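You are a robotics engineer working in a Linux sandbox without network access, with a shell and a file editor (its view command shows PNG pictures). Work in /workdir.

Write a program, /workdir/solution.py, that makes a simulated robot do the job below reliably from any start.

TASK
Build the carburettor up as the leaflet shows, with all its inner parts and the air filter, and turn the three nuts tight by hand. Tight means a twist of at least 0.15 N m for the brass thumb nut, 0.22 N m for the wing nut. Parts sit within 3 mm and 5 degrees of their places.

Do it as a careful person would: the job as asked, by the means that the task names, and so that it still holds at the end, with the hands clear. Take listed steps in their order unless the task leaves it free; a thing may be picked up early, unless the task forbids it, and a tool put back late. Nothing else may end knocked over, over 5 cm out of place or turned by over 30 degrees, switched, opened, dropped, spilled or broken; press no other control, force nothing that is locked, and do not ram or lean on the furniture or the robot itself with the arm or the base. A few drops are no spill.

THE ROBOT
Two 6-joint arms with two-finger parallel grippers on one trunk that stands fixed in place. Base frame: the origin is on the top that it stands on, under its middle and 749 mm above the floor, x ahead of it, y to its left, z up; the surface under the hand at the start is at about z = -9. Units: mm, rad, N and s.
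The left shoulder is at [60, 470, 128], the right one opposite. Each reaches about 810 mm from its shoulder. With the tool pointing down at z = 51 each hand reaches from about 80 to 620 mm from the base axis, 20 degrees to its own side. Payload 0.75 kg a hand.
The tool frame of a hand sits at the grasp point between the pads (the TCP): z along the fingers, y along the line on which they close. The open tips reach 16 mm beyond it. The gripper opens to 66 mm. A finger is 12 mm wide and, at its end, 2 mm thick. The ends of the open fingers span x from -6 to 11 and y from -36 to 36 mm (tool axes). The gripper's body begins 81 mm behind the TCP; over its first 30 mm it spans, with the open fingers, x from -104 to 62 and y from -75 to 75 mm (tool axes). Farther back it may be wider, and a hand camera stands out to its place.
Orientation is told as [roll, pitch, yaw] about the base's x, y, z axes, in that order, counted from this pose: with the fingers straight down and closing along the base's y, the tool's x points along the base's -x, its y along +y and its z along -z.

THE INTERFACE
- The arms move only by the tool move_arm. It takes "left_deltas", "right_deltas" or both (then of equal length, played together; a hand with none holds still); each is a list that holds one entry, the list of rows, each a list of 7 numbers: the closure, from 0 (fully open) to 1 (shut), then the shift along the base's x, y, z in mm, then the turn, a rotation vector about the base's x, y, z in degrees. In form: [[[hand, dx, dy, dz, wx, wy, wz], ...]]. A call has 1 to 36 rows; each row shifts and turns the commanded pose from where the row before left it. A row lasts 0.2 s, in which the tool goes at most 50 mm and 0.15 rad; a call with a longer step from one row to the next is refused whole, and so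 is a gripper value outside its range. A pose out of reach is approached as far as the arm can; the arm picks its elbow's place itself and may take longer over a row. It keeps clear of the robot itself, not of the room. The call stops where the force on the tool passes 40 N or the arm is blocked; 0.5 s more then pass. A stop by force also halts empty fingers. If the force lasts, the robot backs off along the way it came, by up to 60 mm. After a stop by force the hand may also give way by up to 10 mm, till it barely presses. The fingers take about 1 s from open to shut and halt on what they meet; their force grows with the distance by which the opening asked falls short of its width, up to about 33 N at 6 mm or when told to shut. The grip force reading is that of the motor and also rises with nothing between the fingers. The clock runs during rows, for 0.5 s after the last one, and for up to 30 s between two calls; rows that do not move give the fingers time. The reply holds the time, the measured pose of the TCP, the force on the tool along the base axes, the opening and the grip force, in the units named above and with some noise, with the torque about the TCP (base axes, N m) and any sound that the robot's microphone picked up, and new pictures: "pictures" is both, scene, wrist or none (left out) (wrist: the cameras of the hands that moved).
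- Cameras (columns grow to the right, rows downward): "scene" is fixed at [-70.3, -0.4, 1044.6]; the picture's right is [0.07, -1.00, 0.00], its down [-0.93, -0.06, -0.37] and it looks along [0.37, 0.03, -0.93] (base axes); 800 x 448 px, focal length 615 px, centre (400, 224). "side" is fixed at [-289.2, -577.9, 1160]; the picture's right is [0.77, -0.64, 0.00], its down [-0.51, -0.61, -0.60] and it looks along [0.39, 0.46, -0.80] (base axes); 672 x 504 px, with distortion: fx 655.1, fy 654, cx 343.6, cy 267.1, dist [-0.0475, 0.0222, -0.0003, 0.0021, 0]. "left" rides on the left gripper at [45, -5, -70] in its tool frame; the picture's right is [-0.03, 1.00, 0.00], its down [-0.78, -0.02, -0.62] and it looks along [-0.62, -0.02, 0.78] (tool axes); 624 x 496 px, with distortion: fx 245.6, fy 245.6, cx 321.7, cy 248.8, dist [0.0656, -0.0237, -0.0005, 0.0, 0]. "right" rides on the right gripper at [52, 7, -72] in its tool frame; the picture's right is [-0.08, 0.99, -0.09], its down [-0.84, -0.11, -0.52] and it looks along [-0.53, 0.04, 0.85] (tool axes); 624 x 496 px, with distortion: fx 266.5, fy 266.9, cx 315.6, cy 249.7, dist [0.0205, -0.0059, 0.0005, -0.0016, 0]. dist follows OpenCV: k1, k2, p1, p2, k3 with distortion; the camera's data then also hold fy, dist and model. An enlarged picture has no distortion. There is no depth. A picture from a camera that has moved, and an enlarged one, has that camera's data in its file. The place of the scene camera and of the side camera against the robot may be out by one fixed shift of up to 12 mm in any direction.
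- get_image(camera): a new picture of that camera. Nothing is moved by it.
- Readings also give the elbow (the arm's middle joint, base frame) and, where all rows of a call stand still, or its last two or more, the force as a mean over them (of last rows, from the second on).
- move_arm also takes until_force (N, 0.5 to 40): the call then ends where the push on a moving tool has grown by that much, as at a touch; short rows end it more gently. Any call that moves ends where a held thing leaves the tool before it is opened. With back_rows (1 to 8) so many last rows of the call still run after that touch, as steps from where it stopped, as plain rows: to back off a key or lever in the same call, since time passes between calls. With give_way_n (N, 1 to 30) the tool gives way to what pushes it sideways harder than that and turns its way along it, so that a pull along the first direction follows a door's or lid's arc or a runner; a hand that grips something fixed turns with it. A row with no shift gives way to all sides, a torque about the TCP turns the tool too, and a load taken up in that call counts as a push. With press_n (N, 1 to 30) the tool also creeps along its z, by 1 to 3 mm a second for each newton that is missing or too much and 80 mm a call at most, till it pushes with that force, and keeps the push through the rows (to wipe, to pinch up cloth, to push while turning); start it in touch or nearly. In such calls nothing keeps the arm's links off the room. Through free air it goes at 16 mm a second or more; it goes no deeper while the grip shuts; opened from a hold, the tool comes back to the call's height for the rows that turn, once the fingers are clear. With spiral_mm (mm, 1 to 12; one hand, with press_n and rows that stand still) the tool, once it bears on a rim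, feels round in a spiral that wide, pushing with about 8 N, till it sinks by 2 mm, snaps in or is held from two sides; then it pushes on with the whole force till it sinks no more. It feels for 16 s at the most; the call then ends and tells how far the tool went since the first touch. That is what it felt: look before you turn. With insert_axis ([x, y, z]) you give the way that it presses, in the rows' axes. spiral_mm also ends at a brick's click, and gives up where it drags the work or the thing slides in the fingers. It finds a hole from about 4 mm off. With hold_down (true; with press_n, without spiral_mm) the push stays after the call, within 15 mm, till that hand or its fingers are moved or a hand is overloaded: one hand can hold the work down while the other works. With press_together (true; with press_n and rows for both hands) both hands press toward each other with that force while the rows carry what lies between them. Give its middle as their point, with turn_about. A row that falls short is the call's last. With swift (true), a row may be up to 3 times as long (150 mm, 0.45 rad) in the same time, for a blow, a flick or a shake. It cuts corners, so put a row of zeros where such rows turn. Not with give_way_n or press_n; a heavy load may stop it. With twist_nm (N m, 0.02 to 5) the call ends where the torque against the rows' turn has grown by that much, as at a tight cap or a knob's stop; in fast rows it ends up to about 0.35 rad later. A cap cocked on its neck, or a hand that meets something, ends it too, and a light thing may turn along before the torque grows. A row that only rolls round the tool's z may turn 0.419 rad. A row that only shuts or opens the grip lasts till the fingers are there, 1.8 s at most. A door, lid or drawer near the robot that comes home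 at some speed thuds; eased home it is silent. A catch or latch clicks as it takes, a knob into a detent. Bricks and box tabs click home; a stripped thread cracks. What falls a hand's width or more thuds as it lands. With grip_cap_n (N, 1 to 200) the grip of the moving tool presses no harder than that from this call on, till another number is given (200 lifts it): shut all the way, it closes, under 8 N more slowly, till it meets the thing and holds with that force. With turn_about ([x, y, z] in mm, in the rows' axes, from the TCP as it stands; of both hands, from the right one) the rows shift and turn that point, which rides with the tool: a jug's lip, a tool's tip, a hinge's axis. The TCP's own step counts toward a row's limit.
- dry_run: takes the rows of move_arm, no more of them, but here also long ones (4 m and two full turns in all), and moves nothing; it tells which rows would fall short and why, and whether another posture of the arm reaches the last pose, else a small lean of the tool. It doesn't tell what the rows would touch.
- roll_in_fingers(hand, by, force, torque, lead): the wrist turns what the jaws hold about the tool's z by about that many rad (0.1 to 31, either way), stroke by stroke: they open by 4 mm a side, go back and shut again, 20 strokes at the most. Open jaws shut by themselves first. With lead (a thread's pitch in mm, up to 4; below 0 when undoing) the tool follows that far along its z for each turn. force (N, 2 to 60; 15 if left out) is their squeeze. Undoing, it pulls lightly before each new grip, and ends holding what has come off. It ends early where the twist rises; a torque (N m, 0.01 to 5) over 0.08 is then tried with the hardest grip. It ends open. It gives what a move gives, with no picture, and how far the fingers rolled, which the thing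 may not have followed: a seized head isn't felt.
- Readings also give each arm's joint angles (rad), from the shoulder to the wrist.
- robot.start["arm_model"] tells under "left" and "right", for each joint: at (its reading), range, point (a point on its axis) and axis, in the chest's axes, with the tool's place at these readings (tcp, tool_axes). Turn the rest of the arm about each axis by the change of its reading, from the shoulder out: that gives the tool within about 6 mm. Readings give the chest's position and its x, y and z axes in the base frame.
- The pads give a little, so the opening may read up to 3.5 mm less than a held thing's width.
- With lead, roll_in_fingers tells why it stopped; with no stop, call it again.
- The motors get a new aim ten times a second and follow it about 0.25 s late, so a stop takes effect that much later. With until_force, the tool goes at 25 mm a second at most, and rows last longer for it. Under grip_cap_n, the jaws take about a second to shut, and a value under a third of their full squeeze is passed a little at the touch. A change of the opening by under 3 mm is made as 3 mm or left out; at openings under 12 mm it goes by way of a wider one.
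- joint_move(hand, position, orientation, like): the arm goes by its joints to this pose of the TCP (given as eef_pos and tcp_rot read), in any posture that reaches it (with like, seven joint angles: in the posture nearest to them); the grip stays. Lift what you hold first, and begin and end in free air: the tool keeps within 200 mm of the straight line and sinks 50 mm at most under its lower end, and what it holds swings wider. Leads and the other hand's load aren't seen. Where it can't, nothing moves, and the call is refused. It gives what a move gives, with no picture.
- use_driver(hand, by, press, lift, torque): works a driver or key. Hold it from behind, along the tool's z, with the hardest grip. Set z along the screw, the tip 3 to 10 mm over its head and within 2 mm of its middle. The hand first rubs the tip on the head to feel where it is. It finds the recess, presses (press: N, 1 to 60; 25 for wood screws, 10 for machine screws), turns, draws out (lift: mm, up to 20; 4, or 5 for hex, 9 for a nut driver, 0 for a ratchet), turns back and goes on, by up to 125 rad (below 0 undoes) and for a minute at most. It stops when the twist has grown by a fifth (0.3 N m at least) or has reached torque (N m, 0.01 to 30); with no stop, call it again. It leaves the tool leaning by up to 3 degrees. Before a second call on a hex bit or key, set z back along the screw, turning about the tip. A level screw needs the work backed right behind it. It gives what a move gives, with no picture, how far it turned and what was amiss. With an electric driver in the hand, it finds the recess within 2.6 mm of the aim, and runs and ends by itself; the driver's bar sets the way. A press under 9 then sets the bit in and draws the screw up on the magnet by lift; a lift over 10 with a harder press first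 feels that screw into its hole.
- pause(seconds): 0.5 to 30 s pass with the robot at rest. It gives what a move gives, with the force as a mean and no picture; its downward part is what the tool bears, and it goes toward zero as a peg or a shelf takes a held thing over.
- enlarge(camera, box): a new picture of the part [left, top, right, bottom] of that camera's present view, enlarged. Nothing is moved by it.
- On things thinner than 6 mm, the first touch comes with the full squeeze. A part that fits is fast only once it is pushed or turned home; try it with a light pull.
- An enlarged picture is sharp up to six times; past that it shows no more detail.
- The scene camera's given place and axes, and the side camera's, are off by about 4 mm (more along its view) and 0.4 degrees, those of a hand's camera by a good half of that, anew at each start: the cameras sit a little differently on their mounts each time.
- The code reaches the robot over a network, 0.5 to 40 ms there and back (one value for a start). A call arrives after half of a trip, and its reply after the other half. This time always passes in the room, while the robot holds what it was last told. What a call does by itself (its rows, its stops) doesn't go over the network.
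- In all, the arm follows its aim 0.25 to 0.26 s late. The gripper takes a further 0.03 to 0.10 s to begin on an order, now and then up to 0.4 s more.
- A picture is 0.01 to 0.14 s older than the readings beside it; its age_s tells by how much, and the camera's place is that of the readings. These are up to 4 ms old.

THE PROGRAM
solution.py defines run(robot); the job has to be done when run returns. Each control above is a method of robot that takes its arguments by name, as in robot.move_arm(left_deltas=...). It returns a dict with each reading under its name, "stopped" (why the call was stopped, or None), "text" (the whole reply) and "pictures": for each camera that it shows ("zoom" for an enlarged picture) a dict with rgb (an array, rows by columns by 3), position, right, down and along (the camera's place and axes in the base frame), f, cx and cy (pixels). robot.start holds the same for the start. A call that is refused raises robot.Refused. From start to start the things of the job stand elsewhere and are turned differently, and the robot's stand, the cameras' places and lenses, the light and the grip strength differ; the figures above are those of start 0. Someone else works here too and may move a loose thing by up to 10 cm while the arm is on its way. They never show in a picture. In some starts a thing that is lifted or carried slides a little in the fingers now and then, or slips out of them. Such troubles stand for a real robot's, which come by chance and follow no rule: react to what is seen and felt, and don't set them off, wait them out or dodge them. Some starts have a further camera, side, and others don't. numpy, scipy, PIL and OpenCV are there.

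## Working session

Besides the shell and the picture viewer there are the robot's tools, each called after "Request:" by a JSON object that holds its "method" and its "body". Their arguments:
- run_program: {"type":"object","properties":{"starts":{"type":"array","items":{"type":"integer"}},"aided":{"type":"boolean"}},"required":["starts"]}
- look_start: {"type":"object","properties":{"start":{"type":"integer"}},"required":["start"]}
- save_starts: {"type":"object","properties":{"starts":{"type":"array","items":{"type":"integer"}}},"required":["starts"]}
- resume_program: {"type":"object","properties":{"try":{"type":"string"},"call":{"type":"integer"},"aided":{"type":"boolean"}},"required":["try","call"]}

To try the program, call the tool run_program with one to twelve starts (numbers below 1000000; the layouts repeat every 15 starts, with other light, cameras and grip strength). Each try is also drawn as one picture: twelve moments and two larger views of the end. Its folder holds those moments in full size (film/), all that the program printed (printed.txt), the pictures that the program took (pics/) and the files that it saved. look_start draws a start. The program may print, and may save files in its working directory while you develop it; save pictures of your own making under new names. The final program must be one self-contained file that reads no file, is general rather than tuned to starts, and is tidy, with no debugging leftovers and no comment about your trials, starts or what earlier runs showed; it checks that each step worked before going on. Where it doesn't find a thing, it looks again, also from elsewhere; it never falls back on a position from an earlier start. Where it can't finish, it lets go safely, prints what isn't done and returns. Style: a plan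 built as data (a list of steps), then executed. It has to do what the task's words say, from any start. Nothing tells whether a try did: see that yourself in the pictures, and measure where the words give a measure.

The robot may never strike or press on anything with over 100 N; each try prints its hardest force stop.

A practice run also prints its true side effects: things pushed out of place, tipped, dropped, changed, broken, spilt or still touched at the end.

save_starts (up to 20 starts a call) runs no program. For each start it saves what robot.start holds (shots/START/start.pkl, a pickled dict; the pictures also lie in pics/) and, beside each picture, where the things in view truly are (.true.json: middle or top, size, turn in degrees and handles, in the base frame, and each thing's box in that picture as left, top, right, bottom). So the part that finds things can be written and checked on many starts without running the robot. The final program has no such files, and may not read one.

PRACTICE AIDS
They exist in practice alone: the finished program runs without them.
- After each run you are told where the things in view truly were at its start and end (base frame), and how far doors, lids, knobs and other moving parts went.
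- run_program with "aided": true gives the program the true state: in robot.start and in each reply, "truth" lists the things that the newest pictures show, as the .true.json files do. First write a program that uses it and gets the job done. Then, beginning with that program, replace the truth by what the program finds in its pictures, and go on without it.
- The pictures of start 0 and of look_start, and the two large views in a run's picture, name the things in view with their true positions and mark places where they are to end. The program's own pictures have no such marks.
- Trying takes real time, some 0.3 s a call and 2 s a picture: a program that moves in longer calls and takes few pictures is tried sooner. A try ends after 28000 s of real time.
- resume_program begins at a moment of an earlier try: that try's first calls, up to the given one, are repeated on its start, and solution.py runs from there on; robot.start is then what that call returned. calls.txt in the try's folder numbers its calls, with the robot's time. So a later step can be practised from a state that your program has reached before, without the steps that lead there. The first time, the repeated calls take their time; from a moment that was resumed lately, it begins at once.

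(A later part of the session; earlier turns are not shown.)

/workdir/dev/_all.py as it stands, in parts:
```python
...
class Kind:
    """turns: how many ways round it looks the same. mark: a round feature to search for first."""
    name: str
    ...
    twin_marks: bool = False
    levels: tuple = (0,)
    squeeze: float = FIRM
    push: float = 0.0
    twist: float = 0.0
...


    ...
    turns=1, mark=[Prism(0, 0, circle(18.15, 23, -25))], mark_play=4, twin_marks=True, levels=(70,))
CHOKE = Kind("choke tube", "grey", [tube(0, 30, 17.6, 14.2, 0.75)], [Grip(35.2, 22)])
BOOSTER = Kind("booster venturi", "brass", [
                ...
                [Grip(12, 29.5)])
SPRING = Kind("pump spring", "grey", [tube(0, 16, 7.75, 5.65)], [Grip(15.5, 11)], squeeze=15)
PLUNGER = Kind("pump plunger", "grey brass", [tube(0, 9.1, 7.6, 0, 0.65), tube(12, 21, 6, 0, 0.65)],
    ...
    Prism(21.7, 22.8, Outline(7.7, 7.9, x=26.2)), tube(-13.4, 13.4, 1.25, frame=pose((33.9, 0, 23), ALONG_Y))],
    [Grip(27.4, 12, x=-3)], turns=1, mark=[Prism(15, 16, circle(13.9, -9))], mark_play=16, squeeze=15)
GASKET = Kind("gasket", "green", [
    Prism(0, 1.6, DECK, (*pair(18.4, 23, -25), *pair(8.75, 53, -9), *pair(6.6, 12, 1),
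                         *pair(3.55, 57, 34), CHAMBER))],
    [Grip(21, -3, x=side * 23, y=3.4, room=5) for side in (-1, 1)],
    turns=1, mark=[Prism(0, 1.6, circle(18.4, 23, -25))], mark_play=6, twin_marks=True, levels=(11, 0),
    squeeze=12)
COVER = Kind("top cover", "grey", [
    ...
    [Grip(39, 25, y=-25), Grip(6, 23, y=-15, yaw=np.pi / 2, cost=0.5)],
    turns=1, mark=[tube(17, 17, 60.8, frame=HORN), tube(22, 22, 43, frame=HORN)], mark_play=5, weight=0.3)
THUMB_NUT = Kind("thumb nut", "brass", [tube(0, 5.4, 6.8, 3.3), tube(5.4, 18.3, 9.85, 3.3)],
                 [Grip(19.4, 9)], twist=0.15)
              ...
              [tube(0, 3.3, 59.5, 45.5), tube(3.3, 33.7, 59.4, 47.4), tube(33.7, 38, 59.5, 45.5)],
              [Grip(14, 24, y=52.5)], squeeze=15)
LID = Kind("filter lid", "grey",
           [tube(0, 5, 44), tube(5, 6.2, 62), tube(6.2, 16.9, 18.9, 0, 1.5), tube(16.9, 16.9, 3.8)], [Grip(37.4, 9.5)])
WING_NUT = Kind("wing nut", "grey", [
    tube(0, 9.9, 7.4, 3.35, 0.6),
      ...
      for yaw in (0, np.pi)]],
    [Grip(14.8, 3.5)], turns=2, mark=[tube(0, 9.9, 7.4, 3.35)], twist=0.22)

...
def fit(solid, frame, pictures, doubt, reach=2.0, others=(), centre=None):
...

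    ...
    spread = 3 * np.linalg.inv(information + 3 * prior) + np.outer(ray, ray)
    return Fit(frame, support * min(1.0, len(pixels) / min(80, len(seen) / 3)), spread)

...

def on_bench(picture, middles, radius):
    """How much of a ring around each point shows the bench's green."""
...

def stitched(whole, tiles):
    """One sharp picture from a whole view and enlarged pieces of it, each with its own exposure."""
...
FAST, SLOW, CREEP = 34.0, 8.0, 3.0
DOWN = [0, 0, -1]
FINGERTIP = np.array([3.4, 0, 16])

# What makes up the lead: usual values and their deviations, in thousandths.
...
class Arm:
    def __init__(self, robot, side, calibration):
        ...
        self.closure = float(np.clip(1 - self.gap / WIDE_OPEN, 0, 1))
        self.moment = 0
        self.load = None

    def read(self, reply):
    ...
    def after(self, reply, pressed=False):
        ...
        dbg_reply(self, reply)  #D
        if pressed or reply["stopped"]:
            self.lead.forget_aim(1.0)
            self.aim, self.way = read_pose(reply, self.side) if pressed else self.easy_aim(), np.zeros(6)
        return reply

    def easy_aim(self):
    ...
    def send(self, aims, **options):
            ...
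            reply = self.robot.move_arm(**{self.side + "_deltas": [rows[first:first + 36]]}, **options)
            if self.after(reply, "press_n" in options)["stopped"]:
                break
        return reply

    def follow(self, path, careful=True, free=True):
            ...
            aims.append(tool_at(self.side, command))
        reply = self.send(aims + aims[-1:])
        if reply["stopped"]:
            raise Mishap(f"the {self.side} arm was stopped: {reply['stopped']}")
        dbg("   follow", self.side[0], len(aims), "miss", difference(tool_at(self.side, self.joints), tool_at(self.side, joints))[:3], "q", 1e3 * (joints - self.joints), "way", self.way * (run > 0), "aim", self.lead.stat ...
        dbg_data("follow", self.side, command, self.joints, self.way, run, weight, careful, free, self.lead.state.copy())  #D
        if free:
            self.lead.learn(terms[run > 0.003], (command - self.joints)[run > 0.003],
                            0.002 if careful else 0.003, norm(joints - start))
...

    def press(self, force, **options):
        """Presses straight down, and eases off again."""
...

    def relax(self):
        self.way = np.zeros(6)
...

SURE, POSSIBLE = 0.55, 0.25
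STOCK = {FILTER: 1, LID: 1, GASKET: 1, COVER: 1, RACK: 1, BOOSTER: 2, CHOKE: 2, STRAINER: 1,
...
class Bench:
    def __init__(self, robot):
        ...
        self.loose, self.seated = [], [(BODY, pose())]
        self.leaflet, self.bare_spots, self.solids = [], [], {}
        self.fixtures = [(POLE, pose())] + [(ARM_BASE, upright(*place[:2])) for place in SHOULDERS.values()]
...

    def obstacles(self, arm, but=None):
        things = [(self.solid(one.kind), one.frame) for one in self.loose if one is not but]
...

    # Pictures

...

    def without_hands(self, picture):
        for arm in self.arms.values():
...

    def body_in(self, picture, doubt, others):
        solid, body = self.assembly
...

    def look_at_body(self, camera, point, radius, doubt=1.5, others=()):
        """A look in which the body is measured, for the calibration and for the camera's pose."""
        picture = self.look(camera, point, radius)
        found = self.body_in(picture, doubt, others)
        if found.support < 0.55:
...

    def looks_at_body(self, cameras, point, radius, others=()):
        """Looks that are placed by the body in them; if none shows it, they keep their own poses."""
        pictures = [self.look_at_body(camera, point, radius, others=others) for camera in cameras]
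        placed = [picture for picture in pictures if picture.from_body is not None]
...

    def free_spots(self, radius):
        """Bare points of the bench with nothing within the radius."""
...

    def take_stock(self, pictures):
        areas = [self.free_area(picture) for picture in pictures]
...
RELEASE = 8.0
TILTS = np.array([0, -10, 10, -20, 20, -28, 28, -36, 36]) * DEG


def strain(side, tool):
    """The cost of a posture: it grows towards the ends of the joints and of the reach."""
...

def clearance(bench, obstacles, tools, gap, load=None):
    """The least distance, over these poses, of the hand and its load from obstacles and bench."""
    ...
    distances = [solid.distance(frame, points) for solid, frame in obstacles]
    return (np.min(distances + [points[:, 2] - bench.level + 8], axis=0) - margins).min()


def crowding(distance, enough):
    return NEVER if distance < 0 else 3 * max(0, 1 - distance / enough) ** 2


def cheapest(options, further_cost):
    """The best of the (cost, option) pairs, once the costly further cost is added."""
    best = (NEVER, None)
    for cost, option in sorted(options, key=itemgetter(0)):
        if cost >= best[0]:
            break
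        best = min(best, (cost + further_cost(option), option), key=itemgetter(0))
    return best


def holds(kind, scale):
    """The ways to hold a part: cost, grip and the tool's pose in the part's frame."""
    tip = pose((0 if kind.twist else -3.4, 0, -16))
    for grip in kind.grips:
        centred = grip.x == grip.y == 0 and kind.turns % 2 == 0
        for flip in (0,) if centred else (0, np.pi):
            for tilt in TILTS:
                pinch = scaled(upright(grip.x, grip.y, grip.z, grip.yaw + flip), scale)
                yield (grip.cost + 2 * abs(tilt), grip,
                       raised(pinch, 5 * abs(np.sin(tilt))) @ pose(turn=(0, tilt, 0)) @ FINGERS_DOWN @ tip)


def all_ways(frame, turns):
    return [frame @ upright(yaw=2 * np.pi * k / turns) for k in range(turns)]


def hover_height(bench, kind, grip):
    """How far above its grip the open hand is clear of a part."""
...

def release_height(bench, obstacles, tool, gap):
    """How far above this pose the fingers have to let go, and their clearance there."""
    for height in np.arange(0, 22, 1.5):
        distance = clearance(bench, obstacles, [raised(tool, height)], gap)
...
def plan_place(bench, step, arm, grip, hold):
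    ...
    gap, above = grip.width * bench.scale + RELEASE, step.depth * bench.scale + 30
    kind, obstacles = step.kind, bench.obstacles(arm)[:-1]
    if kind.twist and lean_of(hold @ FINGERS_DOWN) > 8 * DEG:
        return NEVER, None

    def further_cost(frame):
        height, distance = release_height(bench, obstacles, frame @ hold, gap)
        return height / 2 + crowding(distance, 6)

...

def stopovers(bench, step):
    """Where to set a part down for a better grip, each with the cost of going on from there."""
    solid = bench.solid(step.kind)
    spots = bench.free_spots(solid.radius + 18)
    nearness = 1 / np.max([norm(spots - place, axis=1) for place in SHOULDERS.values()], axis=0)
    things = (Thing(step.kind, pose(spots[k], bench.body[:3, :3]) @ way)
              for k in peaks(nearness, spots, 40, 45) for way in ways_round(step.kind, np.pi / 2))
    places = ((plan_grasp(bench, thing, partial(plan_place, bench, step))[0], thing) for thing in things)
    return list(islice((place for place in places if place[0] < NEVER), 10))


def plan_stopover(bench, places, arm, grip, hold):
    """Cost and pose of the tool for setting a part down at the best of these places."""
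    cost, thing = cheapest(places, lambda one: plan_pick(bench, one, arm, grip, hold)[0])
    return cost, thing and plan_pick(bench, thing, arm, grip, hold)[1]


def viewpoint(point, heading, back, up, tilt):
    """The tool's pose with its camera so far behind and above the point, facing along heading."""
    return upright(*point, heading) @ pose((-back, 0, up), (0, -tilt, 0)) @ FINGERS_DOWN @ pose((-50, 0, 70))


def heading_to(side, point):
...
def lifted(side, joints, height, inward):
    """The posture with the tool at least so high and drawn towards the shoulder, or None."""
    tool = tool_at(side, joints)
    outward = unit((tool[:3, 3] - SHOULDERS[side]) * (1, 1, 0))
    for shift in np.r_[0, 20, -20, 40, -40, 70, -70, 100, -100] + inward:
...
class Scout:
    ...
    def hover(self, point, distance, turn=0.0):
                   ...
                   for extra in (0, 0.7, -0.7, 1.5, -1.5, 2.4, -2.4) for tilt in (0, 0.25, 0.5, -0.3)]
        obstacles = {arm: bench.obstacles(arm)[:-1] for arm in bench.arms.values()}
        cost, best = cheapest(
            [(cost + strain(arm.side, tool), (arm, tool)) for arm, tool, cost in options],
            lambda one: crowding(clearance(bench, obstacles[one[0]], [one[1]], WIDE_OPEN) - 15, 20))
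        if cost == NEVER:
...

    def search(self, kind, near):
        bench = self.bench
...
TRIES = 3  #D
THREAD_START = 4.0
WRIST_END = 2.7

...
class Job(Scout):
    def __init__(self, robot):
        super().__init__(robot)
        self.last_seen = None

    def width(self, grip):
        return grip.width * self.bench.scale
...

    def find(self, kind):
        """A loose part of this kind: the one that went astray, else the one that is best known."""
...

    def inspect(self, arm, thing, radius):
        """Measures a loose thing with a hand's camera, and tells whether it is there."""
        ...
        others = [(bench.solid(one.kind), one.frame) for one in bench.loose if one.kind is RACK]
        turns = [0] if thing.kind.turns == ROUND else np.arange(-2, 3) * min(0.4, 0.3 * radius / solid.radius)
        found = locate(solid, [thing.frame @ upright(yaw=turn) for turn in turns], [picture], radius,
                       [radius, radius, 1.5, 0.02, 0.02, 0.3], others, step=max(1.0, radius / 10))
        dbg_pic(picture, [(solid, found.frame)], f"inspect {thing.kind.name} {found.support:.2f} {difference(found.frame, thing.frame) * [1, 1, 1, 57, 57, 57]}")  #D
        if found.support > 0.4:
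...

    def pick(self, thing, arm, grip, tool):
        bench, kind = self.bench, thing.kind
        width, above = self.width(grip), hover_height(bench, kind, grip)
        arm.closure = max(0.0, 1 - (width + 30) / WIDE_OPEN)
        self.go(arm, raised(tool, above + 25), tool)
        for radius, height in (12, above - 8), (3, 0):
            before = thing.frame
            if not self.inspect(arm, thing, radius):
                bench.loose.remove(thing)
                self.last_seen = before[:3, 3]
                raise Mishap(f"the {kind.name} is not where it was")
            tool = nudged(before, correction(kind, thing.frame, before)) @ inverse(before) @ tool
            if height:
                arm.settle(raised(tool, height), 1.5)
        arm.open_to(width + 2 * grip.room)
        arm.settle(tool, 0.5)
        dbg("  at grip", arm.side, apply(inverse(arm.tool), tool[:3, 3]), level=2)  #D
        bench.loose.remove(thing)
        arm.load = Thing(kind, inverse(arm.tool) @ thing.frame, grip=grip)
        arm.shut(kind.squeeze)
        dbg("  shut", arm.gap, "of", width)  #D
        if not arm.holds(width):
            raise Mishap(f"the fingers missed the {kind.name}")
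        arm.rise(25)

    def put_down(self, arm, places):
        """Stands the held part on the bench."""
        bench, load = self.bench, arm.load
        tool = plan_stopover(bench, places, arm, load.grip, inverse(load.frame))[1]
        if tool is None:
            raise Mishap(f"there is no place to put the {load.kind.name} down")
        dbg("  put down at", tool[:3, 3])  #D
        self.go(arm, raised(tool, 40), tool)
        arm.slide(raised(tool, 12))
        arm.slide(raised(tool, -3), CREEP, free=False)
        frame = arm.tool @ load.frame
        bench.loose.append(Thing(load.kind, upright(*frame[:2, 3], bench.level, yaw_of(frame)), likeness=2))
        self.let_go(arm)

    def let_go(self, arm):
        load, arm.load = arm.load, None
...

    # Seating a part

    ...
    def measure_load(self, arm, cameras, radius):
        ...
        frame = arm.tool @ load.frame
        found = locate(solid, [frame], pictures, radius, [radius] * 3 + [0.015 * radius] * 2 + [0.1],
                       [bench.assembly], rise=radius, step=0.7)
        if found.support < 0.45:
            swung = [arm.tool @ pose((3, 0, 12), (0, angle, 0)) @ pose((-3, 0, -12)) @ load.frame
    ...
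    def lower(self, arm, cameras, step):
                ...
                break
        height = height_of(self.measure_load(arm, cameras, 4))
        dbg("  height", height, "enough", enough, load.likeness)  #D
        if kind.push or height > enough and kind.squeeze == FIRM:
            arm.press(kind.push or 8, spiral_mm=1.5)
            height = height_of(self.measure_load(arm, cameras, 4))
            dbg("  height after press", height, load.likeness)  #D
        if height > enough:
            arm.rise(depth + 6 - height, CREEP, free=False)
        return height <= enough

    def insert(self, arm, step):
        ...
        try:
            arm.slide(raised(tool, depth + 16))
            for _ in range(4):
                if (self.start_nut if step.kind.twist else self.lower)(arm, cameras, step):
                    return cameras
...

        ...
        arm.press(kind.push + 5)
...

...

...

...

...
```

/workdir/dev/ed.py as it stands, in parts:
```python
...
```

View /workdir/v/a.png

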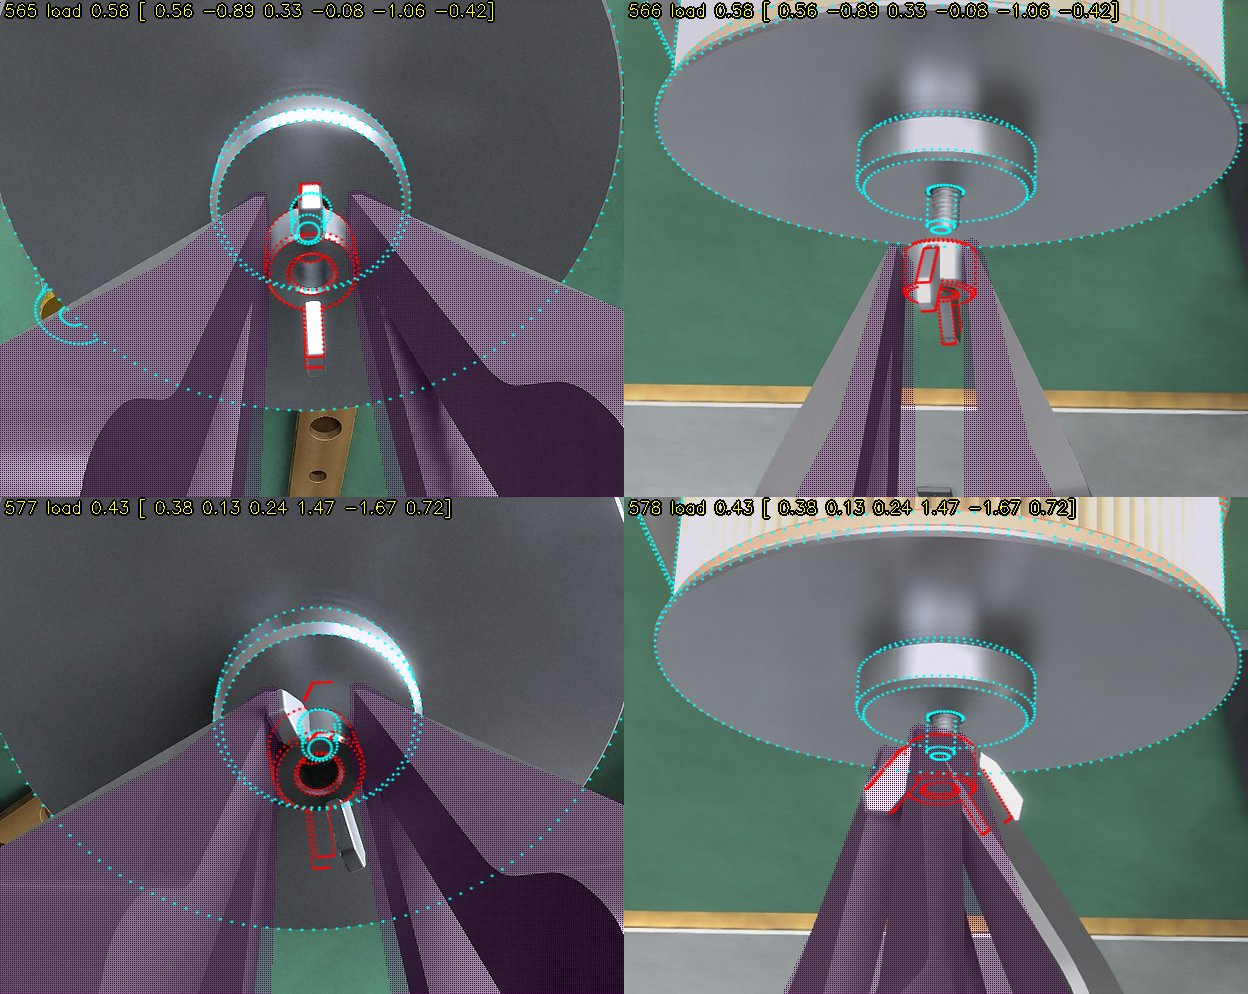

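```bash
cd /workdir && cat > dev/t44.py <<'EOF'
from lib import *
exec(open('/workdir/src/90_plan.py').read().split('def run')[0])
for run,ks in (('023_start107',(12,13,16)),('023_start109',(12,)),('023_start111',(12,13))):
  for k in ks:
    b=state(run,k); step=PLAN[k]; seat=b.seat(step); V=views(run,k,('load','seat'))
    stud=Solid([tube(0,step.depth,2.95,0,1)],b.scale)
    out=[]
    for c,w,sc,f,P in V[:2]:
        g=locate(stud,[seat],P,2,[2,2,1,.01,.01,.01],[(b.solid(step.kind),f)],rise=1.5,step=.7); out+=[apply(inverse(seat),g.frame[:3,3]),round(g.support,2)]
    print(run,k,*out,'nut later',np.median([apply(inverse(seat),f[:3,3]) for c,w,sc,f,P in V if w=='seat'],axis=0)[:2], 'last z',apply(inverse(seat),V[-1][3][:3,3])[2].round(1))
EOF
python dev/t44.py
```

```text
023_start107 12 [ 0.15 -0.21  1.61] 0.57 [ 0.08 -0.32 -0.32] 0.55 nut later [ 0.2  -0.66] last z 1.2
023_start107 13 [-0.11  0.31  1.36] 0.57 [-0.04  0.52 -0.67] 0.57 nut later [0.19 0.66] last z 0.7
023_start107 16 [-0.93 -0.62 -0.65] 0.58 [-0.64 -0.66 -0.26] 0.57 nut later [-1.42 -0.58] last z 0.0
023_start109 12 [ 0.38 -0.43  0.22] 0.54 [ 0.42 -0.37 -0.03] 0.53 nut later [ 0.84 -1.54] last z 1.4
023_start111 12 [ 1.97 -0.4  -0.77] 0.51 [ 0.68 -1.3  -0.2 ] 0.41 nut later [ 0.96 -1.57] last z 0.5
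023_start111 13 [0.31 0.02 1.43] 0.53 [ 0.88 -0.12  0.14] 0.62 nut later [ 1.37 -0.13] last z 1.5
```

```bash
cd /workdir && cat > dev/t44.py <<'EOF'
from lib import *
exec(open('/workdir/src/90_plan.py').read().split('def run')[0])
for run,ks in (('023_start107',(12,13,16)),('023_start109',(12,)),('023_start111',(12,13))):
  for k in ks:
    out=[]
    for shrink in (1,0):
        b=state(run,k); step=PLAN[k]; V=[v for v in views(run,k,('seat',))][1:5:2]
        for i,(kind,f) in enumerate(b.seated):
            if kind in (COVER,LID):
                if shrink: out+=[kind.name,f[:2,3]-PLAN[i-1].seat[:2,3],round(yaw_of(f)*57,1)]
                else: b.seated[i]=(kind,PLAN[i-1].seat)
        seat=b.seat(step); R=[]
        for c,w,sc,f,P in V:
            sup=[]
            for p in P:
                g=b.body_in(p,1.5,[(b.solid(step.kind),f)]); p.frame=b.body@inverse(g.frame)@p.frame; sup.append(g.support)
            g=locate(b.solid(step.kind),[f],P,2,[1,1,5,.03,.03,.1],[b.assembly]); R.append([*apply(inverse(seat),g.frame[:3,3]),g.support,*sup])
        out+=['|',np.mean(R,0)]
    print(run[-3:],k,*out)
EOF
python dev/t44.py
```

```text
107 12 top cover [-0.15  0.19] -0.5 | [ 0.09 -0.09  4.2   0.71  0.7   0.65] | [0.08 0.05 4.11 0.72 0.68 0.64]
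107 13 top cover [-0.15  0.19] -0.5 | [-0.05  0.31  4.14  0.68  0.73  0.6 ] | [ 0.   -0.27  4.18  0.68  0.72  0.6 ]
107 16 top cover [-0.15  0.19] -0.5 filter lid [-0.66 -0.54] -0.5 | [-1.25 -1.22  3.66  0.64  0.69  0.7 ] | [-0.98 -0.47  1.92  0.65  0.66  0.73]
109 12 top cover [1.02 0.19] -0.3 | [ 0.15 -0.15  5.11  0.63  0.83  0.64] | [-1.29 -0.09  4.98  0.6   0.8   0.6 ]
111 12 top cover [ 1.15 -0.47] -0.7 | [ 0.96 -1.58  4.15  0.57  0.64  0.61] | [-0.3  -0.09  4.06  0.6   0.71  0.59]
111 13 top cover [ 1.15 -0.47] -0.7 | [ 1.4  -0.18  4.53  0.54  0.75  0.67] | [-0.35 -0.47  4.41  0.6   0.73  0.62]
```

```bash
cd /workdir && cp -r src src_bak2 && cat > /tmp/e1.py <<'EOF'
import sys; sys.path.insert(0,'/workdir/dev')
from ed import *
# parts
sub('25','''    """turns: how many ways round it looks the same. mark: a round feature to search for first."""''',
'''    """A kind of part.

    turns: how many ways round it looks the same. mark: a round feature to search for first.
    sway: how far it may lean after a fall. push and twist: what it takes to make it fast.
    """''')
sub('25','''    levels: tuple = (0,)
''','''    levels: tuple = (0,)
    sway: float = np.pi
''')
sub('25','[Grip(35.2, 22)])','[Grip(35.2, 22)], sway=1.6)')
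sub('25','[Grip(15.5, 11)], squeeze=15)','[Grip(15.5, 11)], sway=1.6, squeeze=15)')
sub('25','mark_play=16, squeeze=15)','mark_play=16,\n    sway=1, squeeze=15)')
sub('25','''    [Grip(21, -3, x=side * 23, y=3.4, room=5) for side in (-1, 1)],
''','''    [*[Grip(21, -3, x=x, y=3.4, room=5) for x in (-23, 23)],
     Grip(30.9, -3, x=53.5, y=21, yaw=np.pi / 2, room=5, cost=12)],
''')
sub('25','''levels=(11, 0),
    squeeze=12)''','''levels=(11, 0),
    sway=0.5, squeeze=12)''')
sub('25','mark_play=5, weight=0.3)','mark_play=5,\n    sway=0.5, weight=0.3)')
sub('25','[Grip(14, 24, y=52.5)], squeeze=15)','[Grip(14, 24, y=52.5)], sway=0.6, squeeze=15)')
sub('25','tube(16.9, 16.9, 3.8)], [Grip(37.4, 9.5)])','tube(16.9, 16.9, 3.8)],\n           [Grip(37.4, 9.5)], sway=0.7)')
sub('25','[Grip(14.8, 3.5)], turns=2,','[Grip(14.8, 3.5), Grip(33.5, 7.5, yaw=np.pi / 2, cost=5)],\n    turns=2,')
sub('30','min(80, len(seen) / 3)','min(60, len(seen) / 3)')
# search
sub('35','''def on_bench(''','''def spun(frame, kind, angle):
    """The frame, and for a part that isn't round also that frame turned by up to this angle."""
    return [frame @ upright(yaw=k * angle / 2) for k in ([0] if kind.turns == ROUND else range(-2, 3))]


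def tumbles(kind, step):
    """Turns that together show a part of this kind every way that it may lean after a fall."""
    leans = np.arccos(np.arange(1, np.cos(kind.sway), -step ** 2 / (2 * np.pi)))
    return [pose(turn=(lean * np.cos(2.4 * k), lean * np.sin(2.4 * k), 0)) @ upright(yaw=yaw)
            for k, lean in enumerate(leans) for yaw, in lattice((0.6 * kind.sway * (kind.turns == 1), step))]


def on_bench(''')
sub('35','''def stitched(''','''def tumbled_poses(kind, solid, pictures, places, yaw, step):
    """Rough poses at which the pictures may show the part, its middle on a place: (score, pose)."""
    rough = Solid(kind.mark, solid.scale) if kind.mark and kind.turns > 1 else solid
    centre = np.median(places, axis=0)
    for turn in tumbles(kind, 0.07 + 3 / solid.radius):
        frame = pose(centre) @ turn @ upright(yaw=yaw) @ pose(-solid.middle)
        scores = sum(edge_scores(rough, frame, places - centre, picture, 1.3 * step) for picture in pictures)
        for k in peaks(scores, places, 3, 8):
            yield scores[k], pose(places[k] - centre) @ frame


def stitched(''')
# arm
sub('50','''        self.moment = 0
        self.load = None
''','''        self.moment, self.halt, self.load = 0, None, None
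''')
sub('50','''        if pressed or reply["stopped"]:
''','''        self.halt = reply["stopped"] or ("out of reach" if "out of reach" in reply["text"] else None)
        if pressed or self.halt:
''')
sub('50','''self.easy_aim(), np.zeros(6)
        return reply
''','''self.easy_aim(), np.zeros(6)
''')
sub('50','''            if self.after(reply, "press_n" in options)["stopped"]:
''','''            self.after(reply, "press_n" in options)
            if self.halt:
''')
sub('50','''        reply = self.send(aims + aims[-1:])
        if reply["stopped"]:
            raise Mishap(f"the {self.side} arm was stopped: {reply['stopped']}")
''','''        self.send(aims + aims[-1:])
        if self.halt:
            raise Mishap(f"the {self.side} arm did not get there ({self.halt})")
''')
sub('50','''        if free:
            self.lead.learn''','''        if free and np.abs(joints - self.joints).max() < 0.08:
            self.lead.learn''')
between('50','''    def press(self, force, **options):''','''    def relax(self):''','''    def feel_for_hole(self):
        """Presses down in a small spiral, and eases off again."""
        self.send([self.aim] * 12, press_n=8, insert_axis=DOWN, spiral_mm=2)
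        dbg("  pressed", self.tool[:3, 3])  #D
        self.send([self.aim] * 8, press_n=1, insert_axis=DOWN)

    def push(self, goal, force):
        """Pushes down to the goal with about this force, and counters the drift of the soft joints."""
        depth = self.tool[2, 3] - goal[2, 3] + force / STIFFNESS
        for down in [2] * int(depth / 2) + [0]:
            drift = difference(goal, self.tool) * (1, 1, 0, 1, 1, 0)
            self.send([nudged(raised(self.aim, -down), drift)])
            dbg("    push", difference(self.tool, goal) * [1, 1, 1, 57, 57, 57], level=2)  #D
            if self.halt:
                break
        self.relax()

''')
sub('50','''DOWN = [0, 0, -1]
''','''DOWN = [0, 0, -1]
STIFFNESS = 1.3
''')
# bench
sub('60','''self.leaflet, self.bare_spots, self.solids = [], [], {}''','''self.leaflet, self.bare_spots, self.failed_grasps, self.solids = [], [], [], {}''')
between('60','''    def obstacles(self, arm, but=None):''','''    # Pictures''','''    def things(self, but=None):
        """The solid and the pose of all that is known to stand on the bench."""
        loose = [(self.solid(one.kind), one.frame) for one in self.loose if one is not but]
        return loose + self.fixtures + self.leaflet + [self.assembly]

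    def obstacles(self, arm):
        return self.things() + [(BULK, self.other(arm).tool)]

    def room(self, points):
        """How far each point is from the things that stand on the bench."""
        return np.min([solid.distance(frame, points) for solid, frame in self.things()], axis=0)

''')
between('60','''    def without_hands(self, picture):''','''    def body_in(''','''    def picture(self, camera, corner, size, pieces):
        """This part of a camera's view with the fingers masked, taken in so many pieces a side."""
        data = self.enlarged(camera, corner, size)
        if pieces > 1:
            piece = size / (pieces - 0.2)
            data = stitched(data, [self.enlarged(camera, corner + (size - piece) * k / (pieces - 1), piece)
                                   for k in np.ndindex(pieces, pieces)])
        picture = Picture(data, self.camera_frame(camera))
        for arm in self.arms.values():
            for finger in apply(arm.tool, Hand(arm.gap).fingers):
                for section in range(3):
                    picture.mask(finger[section:section + 2].reshape(-1, 3))
        return picture

    def look(self, camera, point, radius, pieces=1):
        """An enlarged picture of what lies within the radius of the point."""
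        whole = Picture(self.lenses[camera], self.camera_frame(camera))
        size = whole.size * np.clip(2 * radius * whole.pixels_per_mm(point) / whole.size[1], 1 / 6, 1)
        corner = np.clip(whole.project(point) - size / 2, 0, whole.size - size)
        return self.picture(camera, corner, size, pieces)

    def overview(self, camera):
        """All that the camera sees, in one sharp picture."""
        return self.picture(camera, np.zeros(2), np.array(self.lenses[camera]["rgb"].shape[1::-1]), 3)

''')
between('60','''    def free_spots(self, radius):''','''    def take_stock(''','''    def blots(self, picture, kind, area):
        """Points where the bench shows something unknown that has this kind's colour and size."""
        solid = self.solid(kind)
        shares = picture.share(area[:, None] + at_height(lattice((6, 3), (6, 3)), 0), kind.colours)
        area, shares = area[shares > 0.35], shares[shares > 0.35]
        for other, frame in self.things():
            shares[other.hides(frame, picture, area, 6)] = 0
        return area[peaks(shares * on_bench(picture, area, solid.radius + 12) - 0.3, area, 3, 60)]

    def fallen(self, kind, frame, pictures, seat):
        """The likeliest pose in the pictures of a part that has fallen from the frame."""
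        solid = self.solid(kind)
        middle, step, reach = apply(frame, solid.middle), 2.4 + solid.radius / 50, 110 - solid.radius
        half = max(middle[2] - self.level, 0) / 2 + 10
        places = lattice((reach, step), (reach, step), (half, step)) + (*middle[:2], self.level + half)
        room = np.minimum(self.room(places), places[:, 2] - self.level)
        places = places[(room > -4) & (room < solid.radius + 3)]
        around = places[:, None] + 0.5 * solid.radius * lattice((1, 1), (1, 1), (1, 1))
        places = places[np.mean([picture.share(around, kind.colours) > 0 for picture in pictures], axis=0) > 0.5]
        twins = [one.frame for one in self.loose if one.kind is kind]
        twins += [self.body @ scaled(place, self.scale) for one, place in self.seated if one is kind]
        others = [(other, place) for other, place in self.things() if other.distance(place, [middle])[0] < 120]

        def odds(place):
            """How well this pose goes with the part's colour and with the things that are known."""
            core = apply(place, solid.core)
            if any(norm(apply(twin - place, solid.middle)) < 8 for twin in twins):
                return 0.0
            overlap = np.maximum(np.maximum(-self.room(core), self.level - core[:, 2]), 0).mean()
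            share = np.mean([picture.share(core, kind.colours) for picture in pictures])
            return min(1.0, 0.5 + share) / (1 + overlap ** 2)

        scores, frames = zip(*tumbled_poses(kind, solid, pictures, np.r_[places, [middle]], yaw_of(frame), step), (0, seat))
        marks = np.array([np.r_[apply(place, solid.middle), place[:3, 2] * solid.radius] for place in frames])
        starts = [frames[k] for k in peaks(np.multiply(scores, list(map(odds, frames))), marks, 16, 8)]
        found = []
        for start in starts + [seat]:
            turns = ways_round(kind, 0.25) if kind.turns > 1 else [pose()]
            place = locate(solid, [start @ turn for turn in turns], pictures, 2, [4] * 3 + [0.2] * 3, others, 3, 2).frame
            place = fit(solid, place, pictures, [4] * 3 + [0.2] * 3, 2, others).frame
            supports = [fit(solid, place, [picture], [1] * 3 + [0.03] * 3, 1, others).support for picture in pictures]
            found.append(Thing(kind, place, np.mean(supports) * odds(place)))
        dbg("  fallen", kind.name, len(places), np.array([t.likeness for t in found]))  #D
        return max(found, key=attrgetter("likeness"))

    def free_spots(self, radius):
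        """Bare points of the bench with nothing within the radius."""
        return self.bare_spots[self.room(self.bare_spots) > radius]

''')
# planning
sub('70','''TILTS = np.array([0, -10, 10, -20, 20, -28, 28, -36, 36]) * DEG''','''TILTS = np.r_[0, np.outer([10, *range(20, 150, 8)], (-1, 1)).ravel()] * DEG''')
between('70','''def strain(side, tool):''','''def clearance(''','''def crowding(distance, enough):
    return NEVER if distance < 0 else 3 * max(0, 1 - distance / enough) ** 2


def strain(side, tool):
    """The cost of a posture: it grows towards the arm's foot and the ends of its joints and reach."""
    joints = joints_for(side, tool)
    margin = np.minimum(joints - JOINT_RANGE[0], JOINT_RANGE[1] - joints).min()
    wrist, *knuckles = apply(tool, [(0, 0, -199.8), (0, 34, -46), (0, -34, -46)]) - SHOULDERS[side]
    if margin < 0.06 or norm(wrist) > 596:
        return NEVER
    return (crowding(norm(np.add(knuckles, (0, 0, 88)), axis=1).min() - 150, 30) + max(0, 0.25 - margin) * 12
            + max(0, norm(wrist) - 555) / 15 + 0.05 * joints[5] ** 2 + 0.3 * joints[3] ** 2)


''')
sub('70','''    return (np.min(distances + [points[:, 2] - bench.level + 8], axis=0) - margins).min()


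def crowding(distance, enough):
    return NEVER if distance < 0 else 3 * max(0, 1 - distance / enough) ** 2
''','''    return min((distances - margins).min(), 3 * (points[:, 2] - margins - bench.level + 3).min())
''')
between('70','''def holds(kind, scale):''','''def all_ways(''','''def holds(kind, scale):
    """The ways to hold a part: cost, grip and the tool's pose in the part's frame."""
    for grip in kind.grips:
        centred = grip.x == grip.y == 0 and kind.turns % 2 == 0
        for flip in (0,) if centred else (0, np.pi):
            pinch = scaled(upright(grip.x, grip.y, grip.z, grip.yaw + flip), scale)
            for tilt in TILTS[np.abs(TILTS) < kind.sway + 0.3]:
                slant = abs(np.sin(tilt))
                tip = pose((-3.4 * (slant if kind.twist else 1), 0, 3 * slant ** 3 - 16))
                yield (grip.cost + 2 * abs(tilt), grip,
                       raised(pinch, 5 * slant) @ pose(turn=(0, tilt, 0)) @ FINGERS_DOWN @ tip)


''')
between('70','''def hover_height(''','''def release_height(''','''def hover_height(bench, thing, tool):
    """How far above this pose the open hand is clear of the thing."""
    return apply(thing.frame, bench.solid(thing.kind).skin)[:, 2].max() - apply(tool, FINGERTIP)[2] + 22


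def plan_pick(bench, thing, arm, grip, hold):
    """Cost and pose of the tool for taking the thing with this hold, from above and with level jaws."""
    tools = [frame @ hold for frame in all_ways(thing.frame, thing.kind.turns)]
    ways = [(tool, raised(tool, hover_height(bench, thing, tool)))
            for tool in tools if tool[2, 2] < -0.55 and abs(tool[2, 1]) < 0.5]

    def further_cost(way):
        distance = clearance(bench, bench.things(but=thing), way, grip.width * bench.scale + 2 * grip.room)
        unlike = [norm(difference(way[0], tool) / (30, 30, 30, 0.3, 0.3, 0.6)) for tool in bench.failed_grasps]
        return crowding(distance + 2, 14) + 8 * abs(way[0][2, 1]) + 7 * np.exp(-np.square(unlike)).sum()

    cost, way = cheapest([(max(strain(arm.side, low), strain(arm.side, raised(high, 30))), (low, high))
                          for low, high in ways], further_cost)
    return cost, way and way[0]


''')
sub('70','''    kind, obstacles = step.kind, bench.obstacles(arm)[:-1]
    if kind.twist and lean_of(hold @ FINGERS_DOWN) > 8 * DEG:
''','''    kind, obstacles = step.kind, bench.things()
    if hold[2, 2] > (-0.99 if kind.twist else -0.4) or kind.twist and grip != kind.grips[0]:
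''')
sub('70','''        return height / 2 + crowding(distance, 6)''','''        return height / 2 + crowding(distance, 6) if height < step.depth - 2.5 else NEVER''')
between('70','''def stopovers(''','''def plan_stopover(''','''def stopovers(bench, step):
    """Where and how to set a part down for a better grip, each with the cost of going on from there.

    Let go with a small lean, a part falls upright. One that is upside down is first laid on its side.
    """
    kind, solid = step.kind, bench.solid(step.kind)
    spots = bench.free_spots(solid.radius + 18)
    nearness = 1 / np.max([norm(spots - place, axis=1) for place in SHOULDERS.values()], axis=0)
    frames = (pose(spots[k], bench.body[:3, :3]) @ way
              for k in peaks(nearness, spots, 40, 45) for way in ways_round(kind, np.pi / 2))
    places = ((plan_grasp(bench, Thing(kind, frame), partial(plan_place, bench, step))[0], frame) for frame in frames)
    places = list(islice((place for place in places if place[0] < NEVER), 10))
    if kind.sway > 1.5:
        safe = min(0.65 * np.arctan2(solid.skin[solid.skin[:, 2] < 1, 0].max(), solid.middle[2]), 0.35)
        turns = [(cost, pose(turn=(lean * np.cos(heading), lean * np.sin(heading), 0)))
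                 for cost, lean in ((6, safe), (25, 1.7)) for heading in np.arange(8) * np.pi / 4]
        places += [(cost + extra, raised(frame @ turn, -apply(turn, solid.skin)[:, 2].min()))
                   for cost, frame in places[::2] for extra, turn in turns]
    return [(cost, Thing(kind, frame)) for cost, frame in places]


''')
sub('70','''    tool = tool_at(side, joints)
    outward''','''    tool = tool_at(side, np.clip(joints, JOINT_RANGE[0] + 0.07, JOINT_RANGE[1] - 0.07))
    outward''')
# scout
sub('75','''        obstacles = {arm: bench.obstacles(arm)[:-1] for arm in bench.arms.values()}
''','')
sub('75','clearance(bench, obstacles[one[0]], [one[1]], WIDE_OPEN)','clearance(bench, bench.things(), [one[1]], WIDE_OPEN)')
between('75','''    def search(self, kind, near):''',None,'''    def trace(self, step, frame):
        """Looks from three sides for the step's part, fallen from this pose. Returns it, or None."""
        bench, pictures = self.bench, []
        point = bench.middle(Thing(step.kind, frame))
        point[2] = (point[2] + bench.level) / 2
        for turn in 1.4, -1.4, 0:
            if arm := self.hover(point, 240, turn):
                pictures.append(bench.look(arm.side, point, 125, pieces=2))
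        if not pictures:
            return None
        dbg_trace(self, step, frame, pictures)  #D
        thing = bench.fallen(step.kind, frame, pictures, bench.seat(step))
        for picture in pictures: dbg_pic(picture, [(bench.solid(step.kind), thing.frame)], f"trace {thing.likeness:.2f} {bench.middle(thing)} lean {lean_of(thing.frame) / DEG:.0f}", level=1 + (picture is not pictures[-1]))  #D
        return thing if thing.likeness > 0.45 else None

    def search(self, step, near):
        """Looks all over for the step's part, which may stand upright or lie anyhow."""
        bench, kind, traced = self.bench, step.kind, []
        for pictures in self.views(near):
            areas = [bench.free_area(picture) for picture in pictures]
            found = bench.survey(pictures, kind, areas)
            for picture in pictures: dbg_pic(picture, [(bench.solid(kind), t.frame) for t in found], f"search {[round(t.likeness, 2) for t in found]} {bench.blots(picture, kind, bench.free_area(picture)).round()}")  #D
            for thing in found[:3]:
                if self.confirm(thing):
                    return thing
            for point in np.concatenate([bench.blots(*view, kind) for view in zip(pictures, areas)]):
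                if all(norm(point - one) > 50 for one in traced):
                    traced.append(point)
                    if thing := self.trace(step, pose(point)):
                        return thing
        raise Mishap(f"the {kind.name} is nowhere to be seen")


''')
sub('75','bench.blots(picture, kind, bench.free_area(picture))','bench.blots(picture, bench.free_area(picture), kind)')
sub('60','def blots(self, picture, kind, area):','def blots(self, picture, area, kind):')
EOF
python /tmp/e1.py; for r in 023_start107 023_start109 023_start111; do ./lg $r 1 | awk '/STEP/{s=$3" "$4} /down to/{d=$4} /enough/{printf "%s:%s/%s ", s, d, $5}'; echo; done
```

```text
choke tube:6.00/9.00 choke tube:6.00/9.00 booster venturi:0.00/2.51 booster venturi:0.00/2.51 emulsion tube:0.00/3.00 emulsion tube:0.00/3.00 pump spring:18.00/21.00 pump plunger:1.62/3.00 pump plunger:1.62/3.00 fuel strainer:0.00/3.00 float t=787:15.00/18.00 gasket t=890:18.00/21.00 top cover:0.00/3.00 filter element:0.00/2.50 filter lid:0.00/3.00 
choke tube:6.00/9.00 choke tube:4.50/7.50 booster venturi:0.00/2.49 booster venturi:0.00/2.49 emulsion tube:0.00/3.00 emulsion tube:0.00/3.00 pump spring:18.00/21.00 pump plunger:1.59/3.00 fuel strainer:0.00/3.00 float t=573:15.00/18.00 gasket t=636:19.50/22.35 top cover:0.00/3.00 
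choke tube:6.00/9.00 choke tube:6.00/9.00 booster venturi:0.00/2.38 booster venturi:0.00/2.38 emulsion tube:0.00/3.00 emulsion tube:0.00/3.00 pump spring:19.50/22.01 pump plunger:1.35/3.00 fuel strainer:0.00/3.00 float t=632:18.00/21.00 gasket t=714:18.00/21.00 top cover:0.00/3.00 filter element:0.00/2.37 filter lid:0.00/3.00 
```

```bash
cd /workdir && cat > /tmp/e2.py <<'EOF'
import sys; sys.path.insert(0,'/workdir/dev')
from ed import *
sub('70','np.arange(0, 22, 1.5)','np.arange(0, 23, 1.5)')
sub('60','def look_at_body(self, camera, point, radius, doubt=1.5, others=()):','def look_at_body(self, camera, point, radius, doubt=1.5, others=(), pieces=1):')
sub('60','''        picture = self.look(camera, point, radius)
''','''        picture = self.look(camera, point, radius, pieces)
''')
sub('60','def looks_at_body(self, cameras, point, radius, others=()):','def looks_at_body(self, cameras, point, radius, others, pieces=1):')
sub('60','self.look_at_body(camera, point, radius, others=others) for','self.look_at_body(camera, point, radius, others=others, pieces=pieces) for')
between('75','''        bench, pictures = self.bench, []
''','''        if not pictures:''','''        bench, pictures, solid = self.bench, [], self.bench.solid(step.kind)
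        point = apply(frame, solid.middle)
        point[2] = (point[2] + bench.level) / 2
        for turn in 1.4, -1.4, 0:
            arm = self.hover(point, 240, turn)
            if arm and norm(point - bench.body[:3, 3]) < 90:
                pictures += bench.looks_at_body([arm.side], point, 125, [(solid, bench.seat(step))], pieces=2)
            elif arm:
                pictures.append(bench.look(arm.side, point, 125, pieces=2))
''')
sub('80','''        self.last_seen = None

    def width''','''        self.last_seen, self.has_fallen = None, False

    def lose(self, thing, fallen=True):
        """Notes that a part is no longer where it was."""
        self.bench.loose = [one for one in self.bench.loose if one is not thing]
        self.last_seen, self.has_fallen = thing.frame, fallen

    def width''')
between('80','''    def find(self, kind):''','''    def inspect(''','''    def find(self, step):
        """A loose part for the step: the one that went astray, else the one that is best known."""
        bench = self.bench
        near, self.last_seen = self.last_seen, None
        known = sorted((one for one in bench.loose if one.kind is step.kind), key=attrgetter("likeness"))
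        while near is None and known:
            thing = known.pop()
            if thing.likeness > SURE or self.confirm(thing):
                return thing
            bench.loose.remove(thing)
        thing = self.trace(step, near) if near is not None and self.has_fallen else None
        thing = thing or self.search(step, None if near is None else near[:3, 3])
        bench.loose.append(replace(thing, likeness=IN_USE))
        return bench.loose[-1]

''')
sub('60','SURE, POSSIBLE = 0.55, 0.25','POSSIBLE, SURE, IN_USE = 0.25, 0.55, 2.0')
sub('80','''        turns = [0] if thing.kind.turns == ROUND else np.arange(-2, 3) * min(0.4, 0.3 * radius / solid.radius)
        found = locate(solid, [thing.frame @ upright(yaw=turn) for turn in turns], [picture], radius,
                       [radius, radius, 1.5, 0.02, 0.02, 0.3], others, step=max(1.0, radius / 10))
''','''        frames = spun(thing.frame, thing.kind, min(0.8, 0.6 * radius / solid.radius))
        found = locate(solid, frames, [picture], radius, [radius, radius, 1.5, 0.02, 0.02, 0.3],
                       others + [bench.assembly], step=max(1.0, radius / 10))
''')
between('80','''    def pick(self, thing, arm, grip, tool):''','''    # Seating a part''','''    def pick(self, thing, arm, grip, tool):
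        bench, kind = self.bench, thing.kind
        width, above = self.width(grip), hover_height(bench, thing, tool)
        bench.failed_grasps.append(tool)
        arm.closure = max(0.0, 1 - (width + 30) / WIDE_OPEN)
        self.go(arm, raised(tool, above + 25), tool)
        for radius, height in (12, above - 8), (3, 0):
            before = thing.frame
            if not self.inspect(arm, thing, radius):
                self.lose(thing, fallen=thing.likeness == IN_USE)
                raise Mishap(f"the {kind.name} is not where it was")
            tool = nudged(before, correction(kind, thing.frame, before)) @ inverse(before) @ tool
            if height:
                arm.settle(raised(tool, height), 1.5)
        arm.open_to(width + 2 * grip.room)
        arm.settle(tool, 0.5)
        dbg("  at grip", arm.side, apply(inverse(arm.tool), tool[:3, 3]), level=2)  #D
        bench.loose.remove(thing)
        arm.load = Thing(kind, inverse(arm.tool) @ thing.frame, grip=grip)
        arm.shut(kind.squeeze)
        dbg("  shut", arm.gap, "of", width)  #D
        if not arm.holds(width):
            raise Mishap(f"the fingers missed the {kind.name}")
        arm.rise(25 if thing.frame[2, 3] < bench.level + 30 else 40)
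        bench.failed_grasps.clear()

    def put_down(self, arm, places):
        """Sets the held part on the bench, at the best of these places."""
        bench, load = self.bench, arm.load
        tool = plan_stopover(bench, places, arm, load.grip, inverse(load.frame))[1]
        if tool is None:
            raise Mishap(f"there is no place to put the {load.kind.name} down")
        dbg("  put down at", tool[:3, 3], "lean", lean_of(tool @ load.frame) / DEG, "hand", lean_of(tool @ FINGERS_DOWN) / DEG)  #D
        self.go(arm, raised(tool, 40), tool)
        arm.slide(raised(tool, 12))
        arm.slide(raised(tool, -3), CREEP, free=False)
        thing = Thing(load.kind, arm.tool @ load.frame, IN_USE)
        if lean_of(thing.frame) < 5 * DEG:
            thing.frame = upright(*thing.frame[:2, 3], bench.level, yaw_of(thing.frame))
            bench.loose.append(thing)
        else:
            self.lose(thing)
        self.let_go(arm)

    def let_go(self, arm):
        load, arm.load = arm.load, None
        height = hover_height(self.bench, Thing(load.kind, arm.tool @ load.frame), arm.tool)
        arm.relax()
        arm.open_to(max(self.width(load.grip), arm.gap) + RELEASE)
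        arm.rise(height)
        arm.open_to(WIDE_OPEN)

    def fetch(self, step):
        """Gets the step's part into a hand that can seat it, if need be by way of the bench.

        Returns that arm, or None if the part turns out to have fallen into its seat.
        """
        bench, seating = self.bench, partial(plan_place, self.bench, step)
        for _ in range(4):
            arm = next((one for one in bench.arms.values() if one.load), None)
            if not arm:
                thing = self.find(step)
                if not step.kind.twist and self.sits(step, thing):
                    return None
                plan = (plan_grasp(bench, thing, seating)[1]
                        or plan_grasp(bench, thing, partial(plan_stopover, bench, stopovers(bench, step)))[1])
                if not plan:
                    self.lose(thing)
                    break
                arm = plan[0]
                self.pick(thing, *plan)
                dbg_drop(self, arm, step, "lift")  #D
            if arm.load.likeness and seating(arm, arm.load.grip, inverse(arm.load.frame))[0] < NEVER:
                return arm
            self.put_down(arm, stopovers(bench, step))
        raise Mishap(f"no hand can bring the {step.kind.name} to its seat")

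''')
sub('80','''        found = locate(solid, [frame], pictures, radius, [radius] * 3 + [0.015 * radius] * 2 + [0.1],
                       [bench.assembly], rise=radius, step=0.7)
''','''        found = locate(solid, spun(frame, load.kind, 1.6 * radius / solid.radius), pictures, radius,
                       [radius] * 3 + [0.015 * radius] * 2 + [0.1], [bench.assembly], rise=radius, step=0.7)
''')
between('80','''        height = height_of(self.measure_load(arm, cameras, 4))
        dbg("  height", height, "enough"''','''        if height > enough:
            arm.rise(depth + 6''','''        height = height_of(self.measure_load(arm, cameras, 4))
        dbg("  height", height, "enough", enough, load.likeness)  #D
        if height > enough and kind.squeeze == FIRM:
            if kind.push and height < depth - 1:
                arm.push(raised(arm.tool, -height), kind.push)
            else:
                arm.feel_for_hole()
            height = height_of(self.measure_load(arm, cameras, 4))
            dbg("  height after press", height, load.likeness, correction(kind, arm.tool @ load.frame, bench.seat(step)) * [1, 1, 1, 57, 57, 57])  #D
''')
sub('80','''            arm.slide(raised(tool, depth + 16))
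''','''            arm.slide(raised(tool, depth + 16))
            dbg_drop(self, arm, step, "seat")  #D
''')
sub('80','''        arm.press(kind.push + 5)
''','''        arm.push(raised(arm.tool, -4 - height), kind.push)
''')
sub('80','def push_home(self, arm, kind, frame):','def push_home(self, arm, kind, frame, height):')
between('80','''    def check_seat(self, arm, cameras, step):''','''    # Turning a nut''','''    def sits(self, step, thing):
        """Tells whether the thing is in the step's seat. If so, it is part of the assembly from now on."""
        bench, seat = self.bench, self.bench.seat(step)
        off = correction(step.kind, thing.frame, seat)
        if norm(off[:2]) > 3.5 or abs(off[2]) > 2.6 or norm(off[3:5 + (step.kind.turns == 1)]) > 4.5 * DEG:
            return False
        frame = inverse(bench.body) @ nudged(seat, off * (1, 1, 0, 0, 0, 1))
        bench.seated.append((step.kind, scaled(frame, 1 / bench.scale)))
        bench.loose = [one for one in bench.loose if one is not thing]
        return True

    def check_seat(self, arm, cameras, step):
        """Raises a Mishap unless the pictures show that the part sits."""
        kind, seat = step.kind, self.bench.seat(step)
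        turns = ways_round(kind, 0.25) if kind.turns > 1 else [pose()]
        frames = [raised(seat, z) @ turn for z in np.arange(0, step.depth + 2, 2) for turn in turns]
        found, off = self.measure_seat(cameras, step, frames)
        for _ in range(2):
            if kind.push and found.support > SEEN and (off[2] > 1.2 or norm(off[3:5]) > 3 * DEG):
                self.push_home(arm, kind, found.frame, off[2])
                found, off = self.measure_seat(cameras, step, frames)
        if found.support < SEEN or not self.sits(step, Thing(kind, found.frame)):
            self.lose(Thing(kind, raised(seat, step.depth + 15)))
            raise Mishap(f"the {kind.name} is not seen in its seat")

''')
sub('80','''        found = locate(solid, frames, pictures, 1, [1, 1, 5, 0.03, 0.03, 0.1], [bench.assembly])
''','''        found = max(locate(solid, frames, pictures, 1, [1, 1, 5, 0.05, 0.05, 0.1], [bench.assembly]),
                    fit(solid, bench.seat(step), pictures, [0.5, 0.5, 1, 0.03, 0.03, 0.1], 1, [bench.assembly]),
                    key=attrgetter("support"))
''')
sub('80','''THREAD_START = 4.0
''','''SEEN = 0.38
THREAD_START = 4.0
''')
sub('80','if found.support > 0.38:','if found.support > SEEN:')
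between('80','''        left = arm.rise(top - THREAD_START - 3''','''    def stroke(''','''        arm.rise(top - THREAD_START - 3 - (arm.tool @ arm.load.frame)[2, 3], CREEP, free=False)
        if self.measure_load(arm, cameras, 3)[2, 3] > top - 1.2:
            arm.feel_for_hole()
            arm.rise(-3, CREEP, free=False)
        dbg("  on the stud", (arm.tool @ arm.load.frame)[2, 3] - top, arm.load.likeness)  #D
        self.stroke(arm, step.kind.twist)
        held_back = arm.rise(6, CREEP, free=False)[2] > 3.5
        dbg("  pulled", held_back, (arm.tool @ arm.load.frame)[2, 3] - top)  #D
        if not held_back:
            arm.rise(5, CREEP, free=False)
        return held_back

''')
sub('80','if height < 3:','if height < 3.5:')
sub('80','''                self.last_seen = (arm.tool @ arm.load.frame)[:3, 3]
                dbg("  lost at", self.last_seen, arm.gap)  #D
''','''                self.lose(Thing(arm.load.kind, arm.tool @ arm.load.frame))
                dbg("  lost at", self.last_seen[:3, 3], arm.gap)  #D
''')
sub('80','''                arm = self.fetch(step)
                cameras = self.insert(arm, step)
                if step.kind.twist:
                    self.tighten(arm, cameras, step)
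                self.let_go(arm)
                self.check_seat(arm, cameras, step)
''','''                if arm := self.fetch(step):
                    cameras = self.insert(arm, step)
                    if step.kind.twist:
                        self.tighten(arm, cameras, step)
                    self.let_go(arm)
                    self.check_seat(arm, cameras, step)
''')
EOF
python /tmp/e2.py; grep -h "pulled" runs/02[23]*/log.txt | cut -d'|' -f3
```

```text
  pulled [-0.09 0.8 1.39] -5.53 0.65
  pulled [0.42 0.1 3.37] -6.24 0.69
  pulled [0.2 0.1 4.99] -2.90 0.43
  pulled [-0.11 -0.14 5.04] -4.67 0.69
  pulled [-0.24 1.2 2.26] -5.59 0.62
  pulled [ 0.08 -0.21 3.33] -5.27 0.63
```

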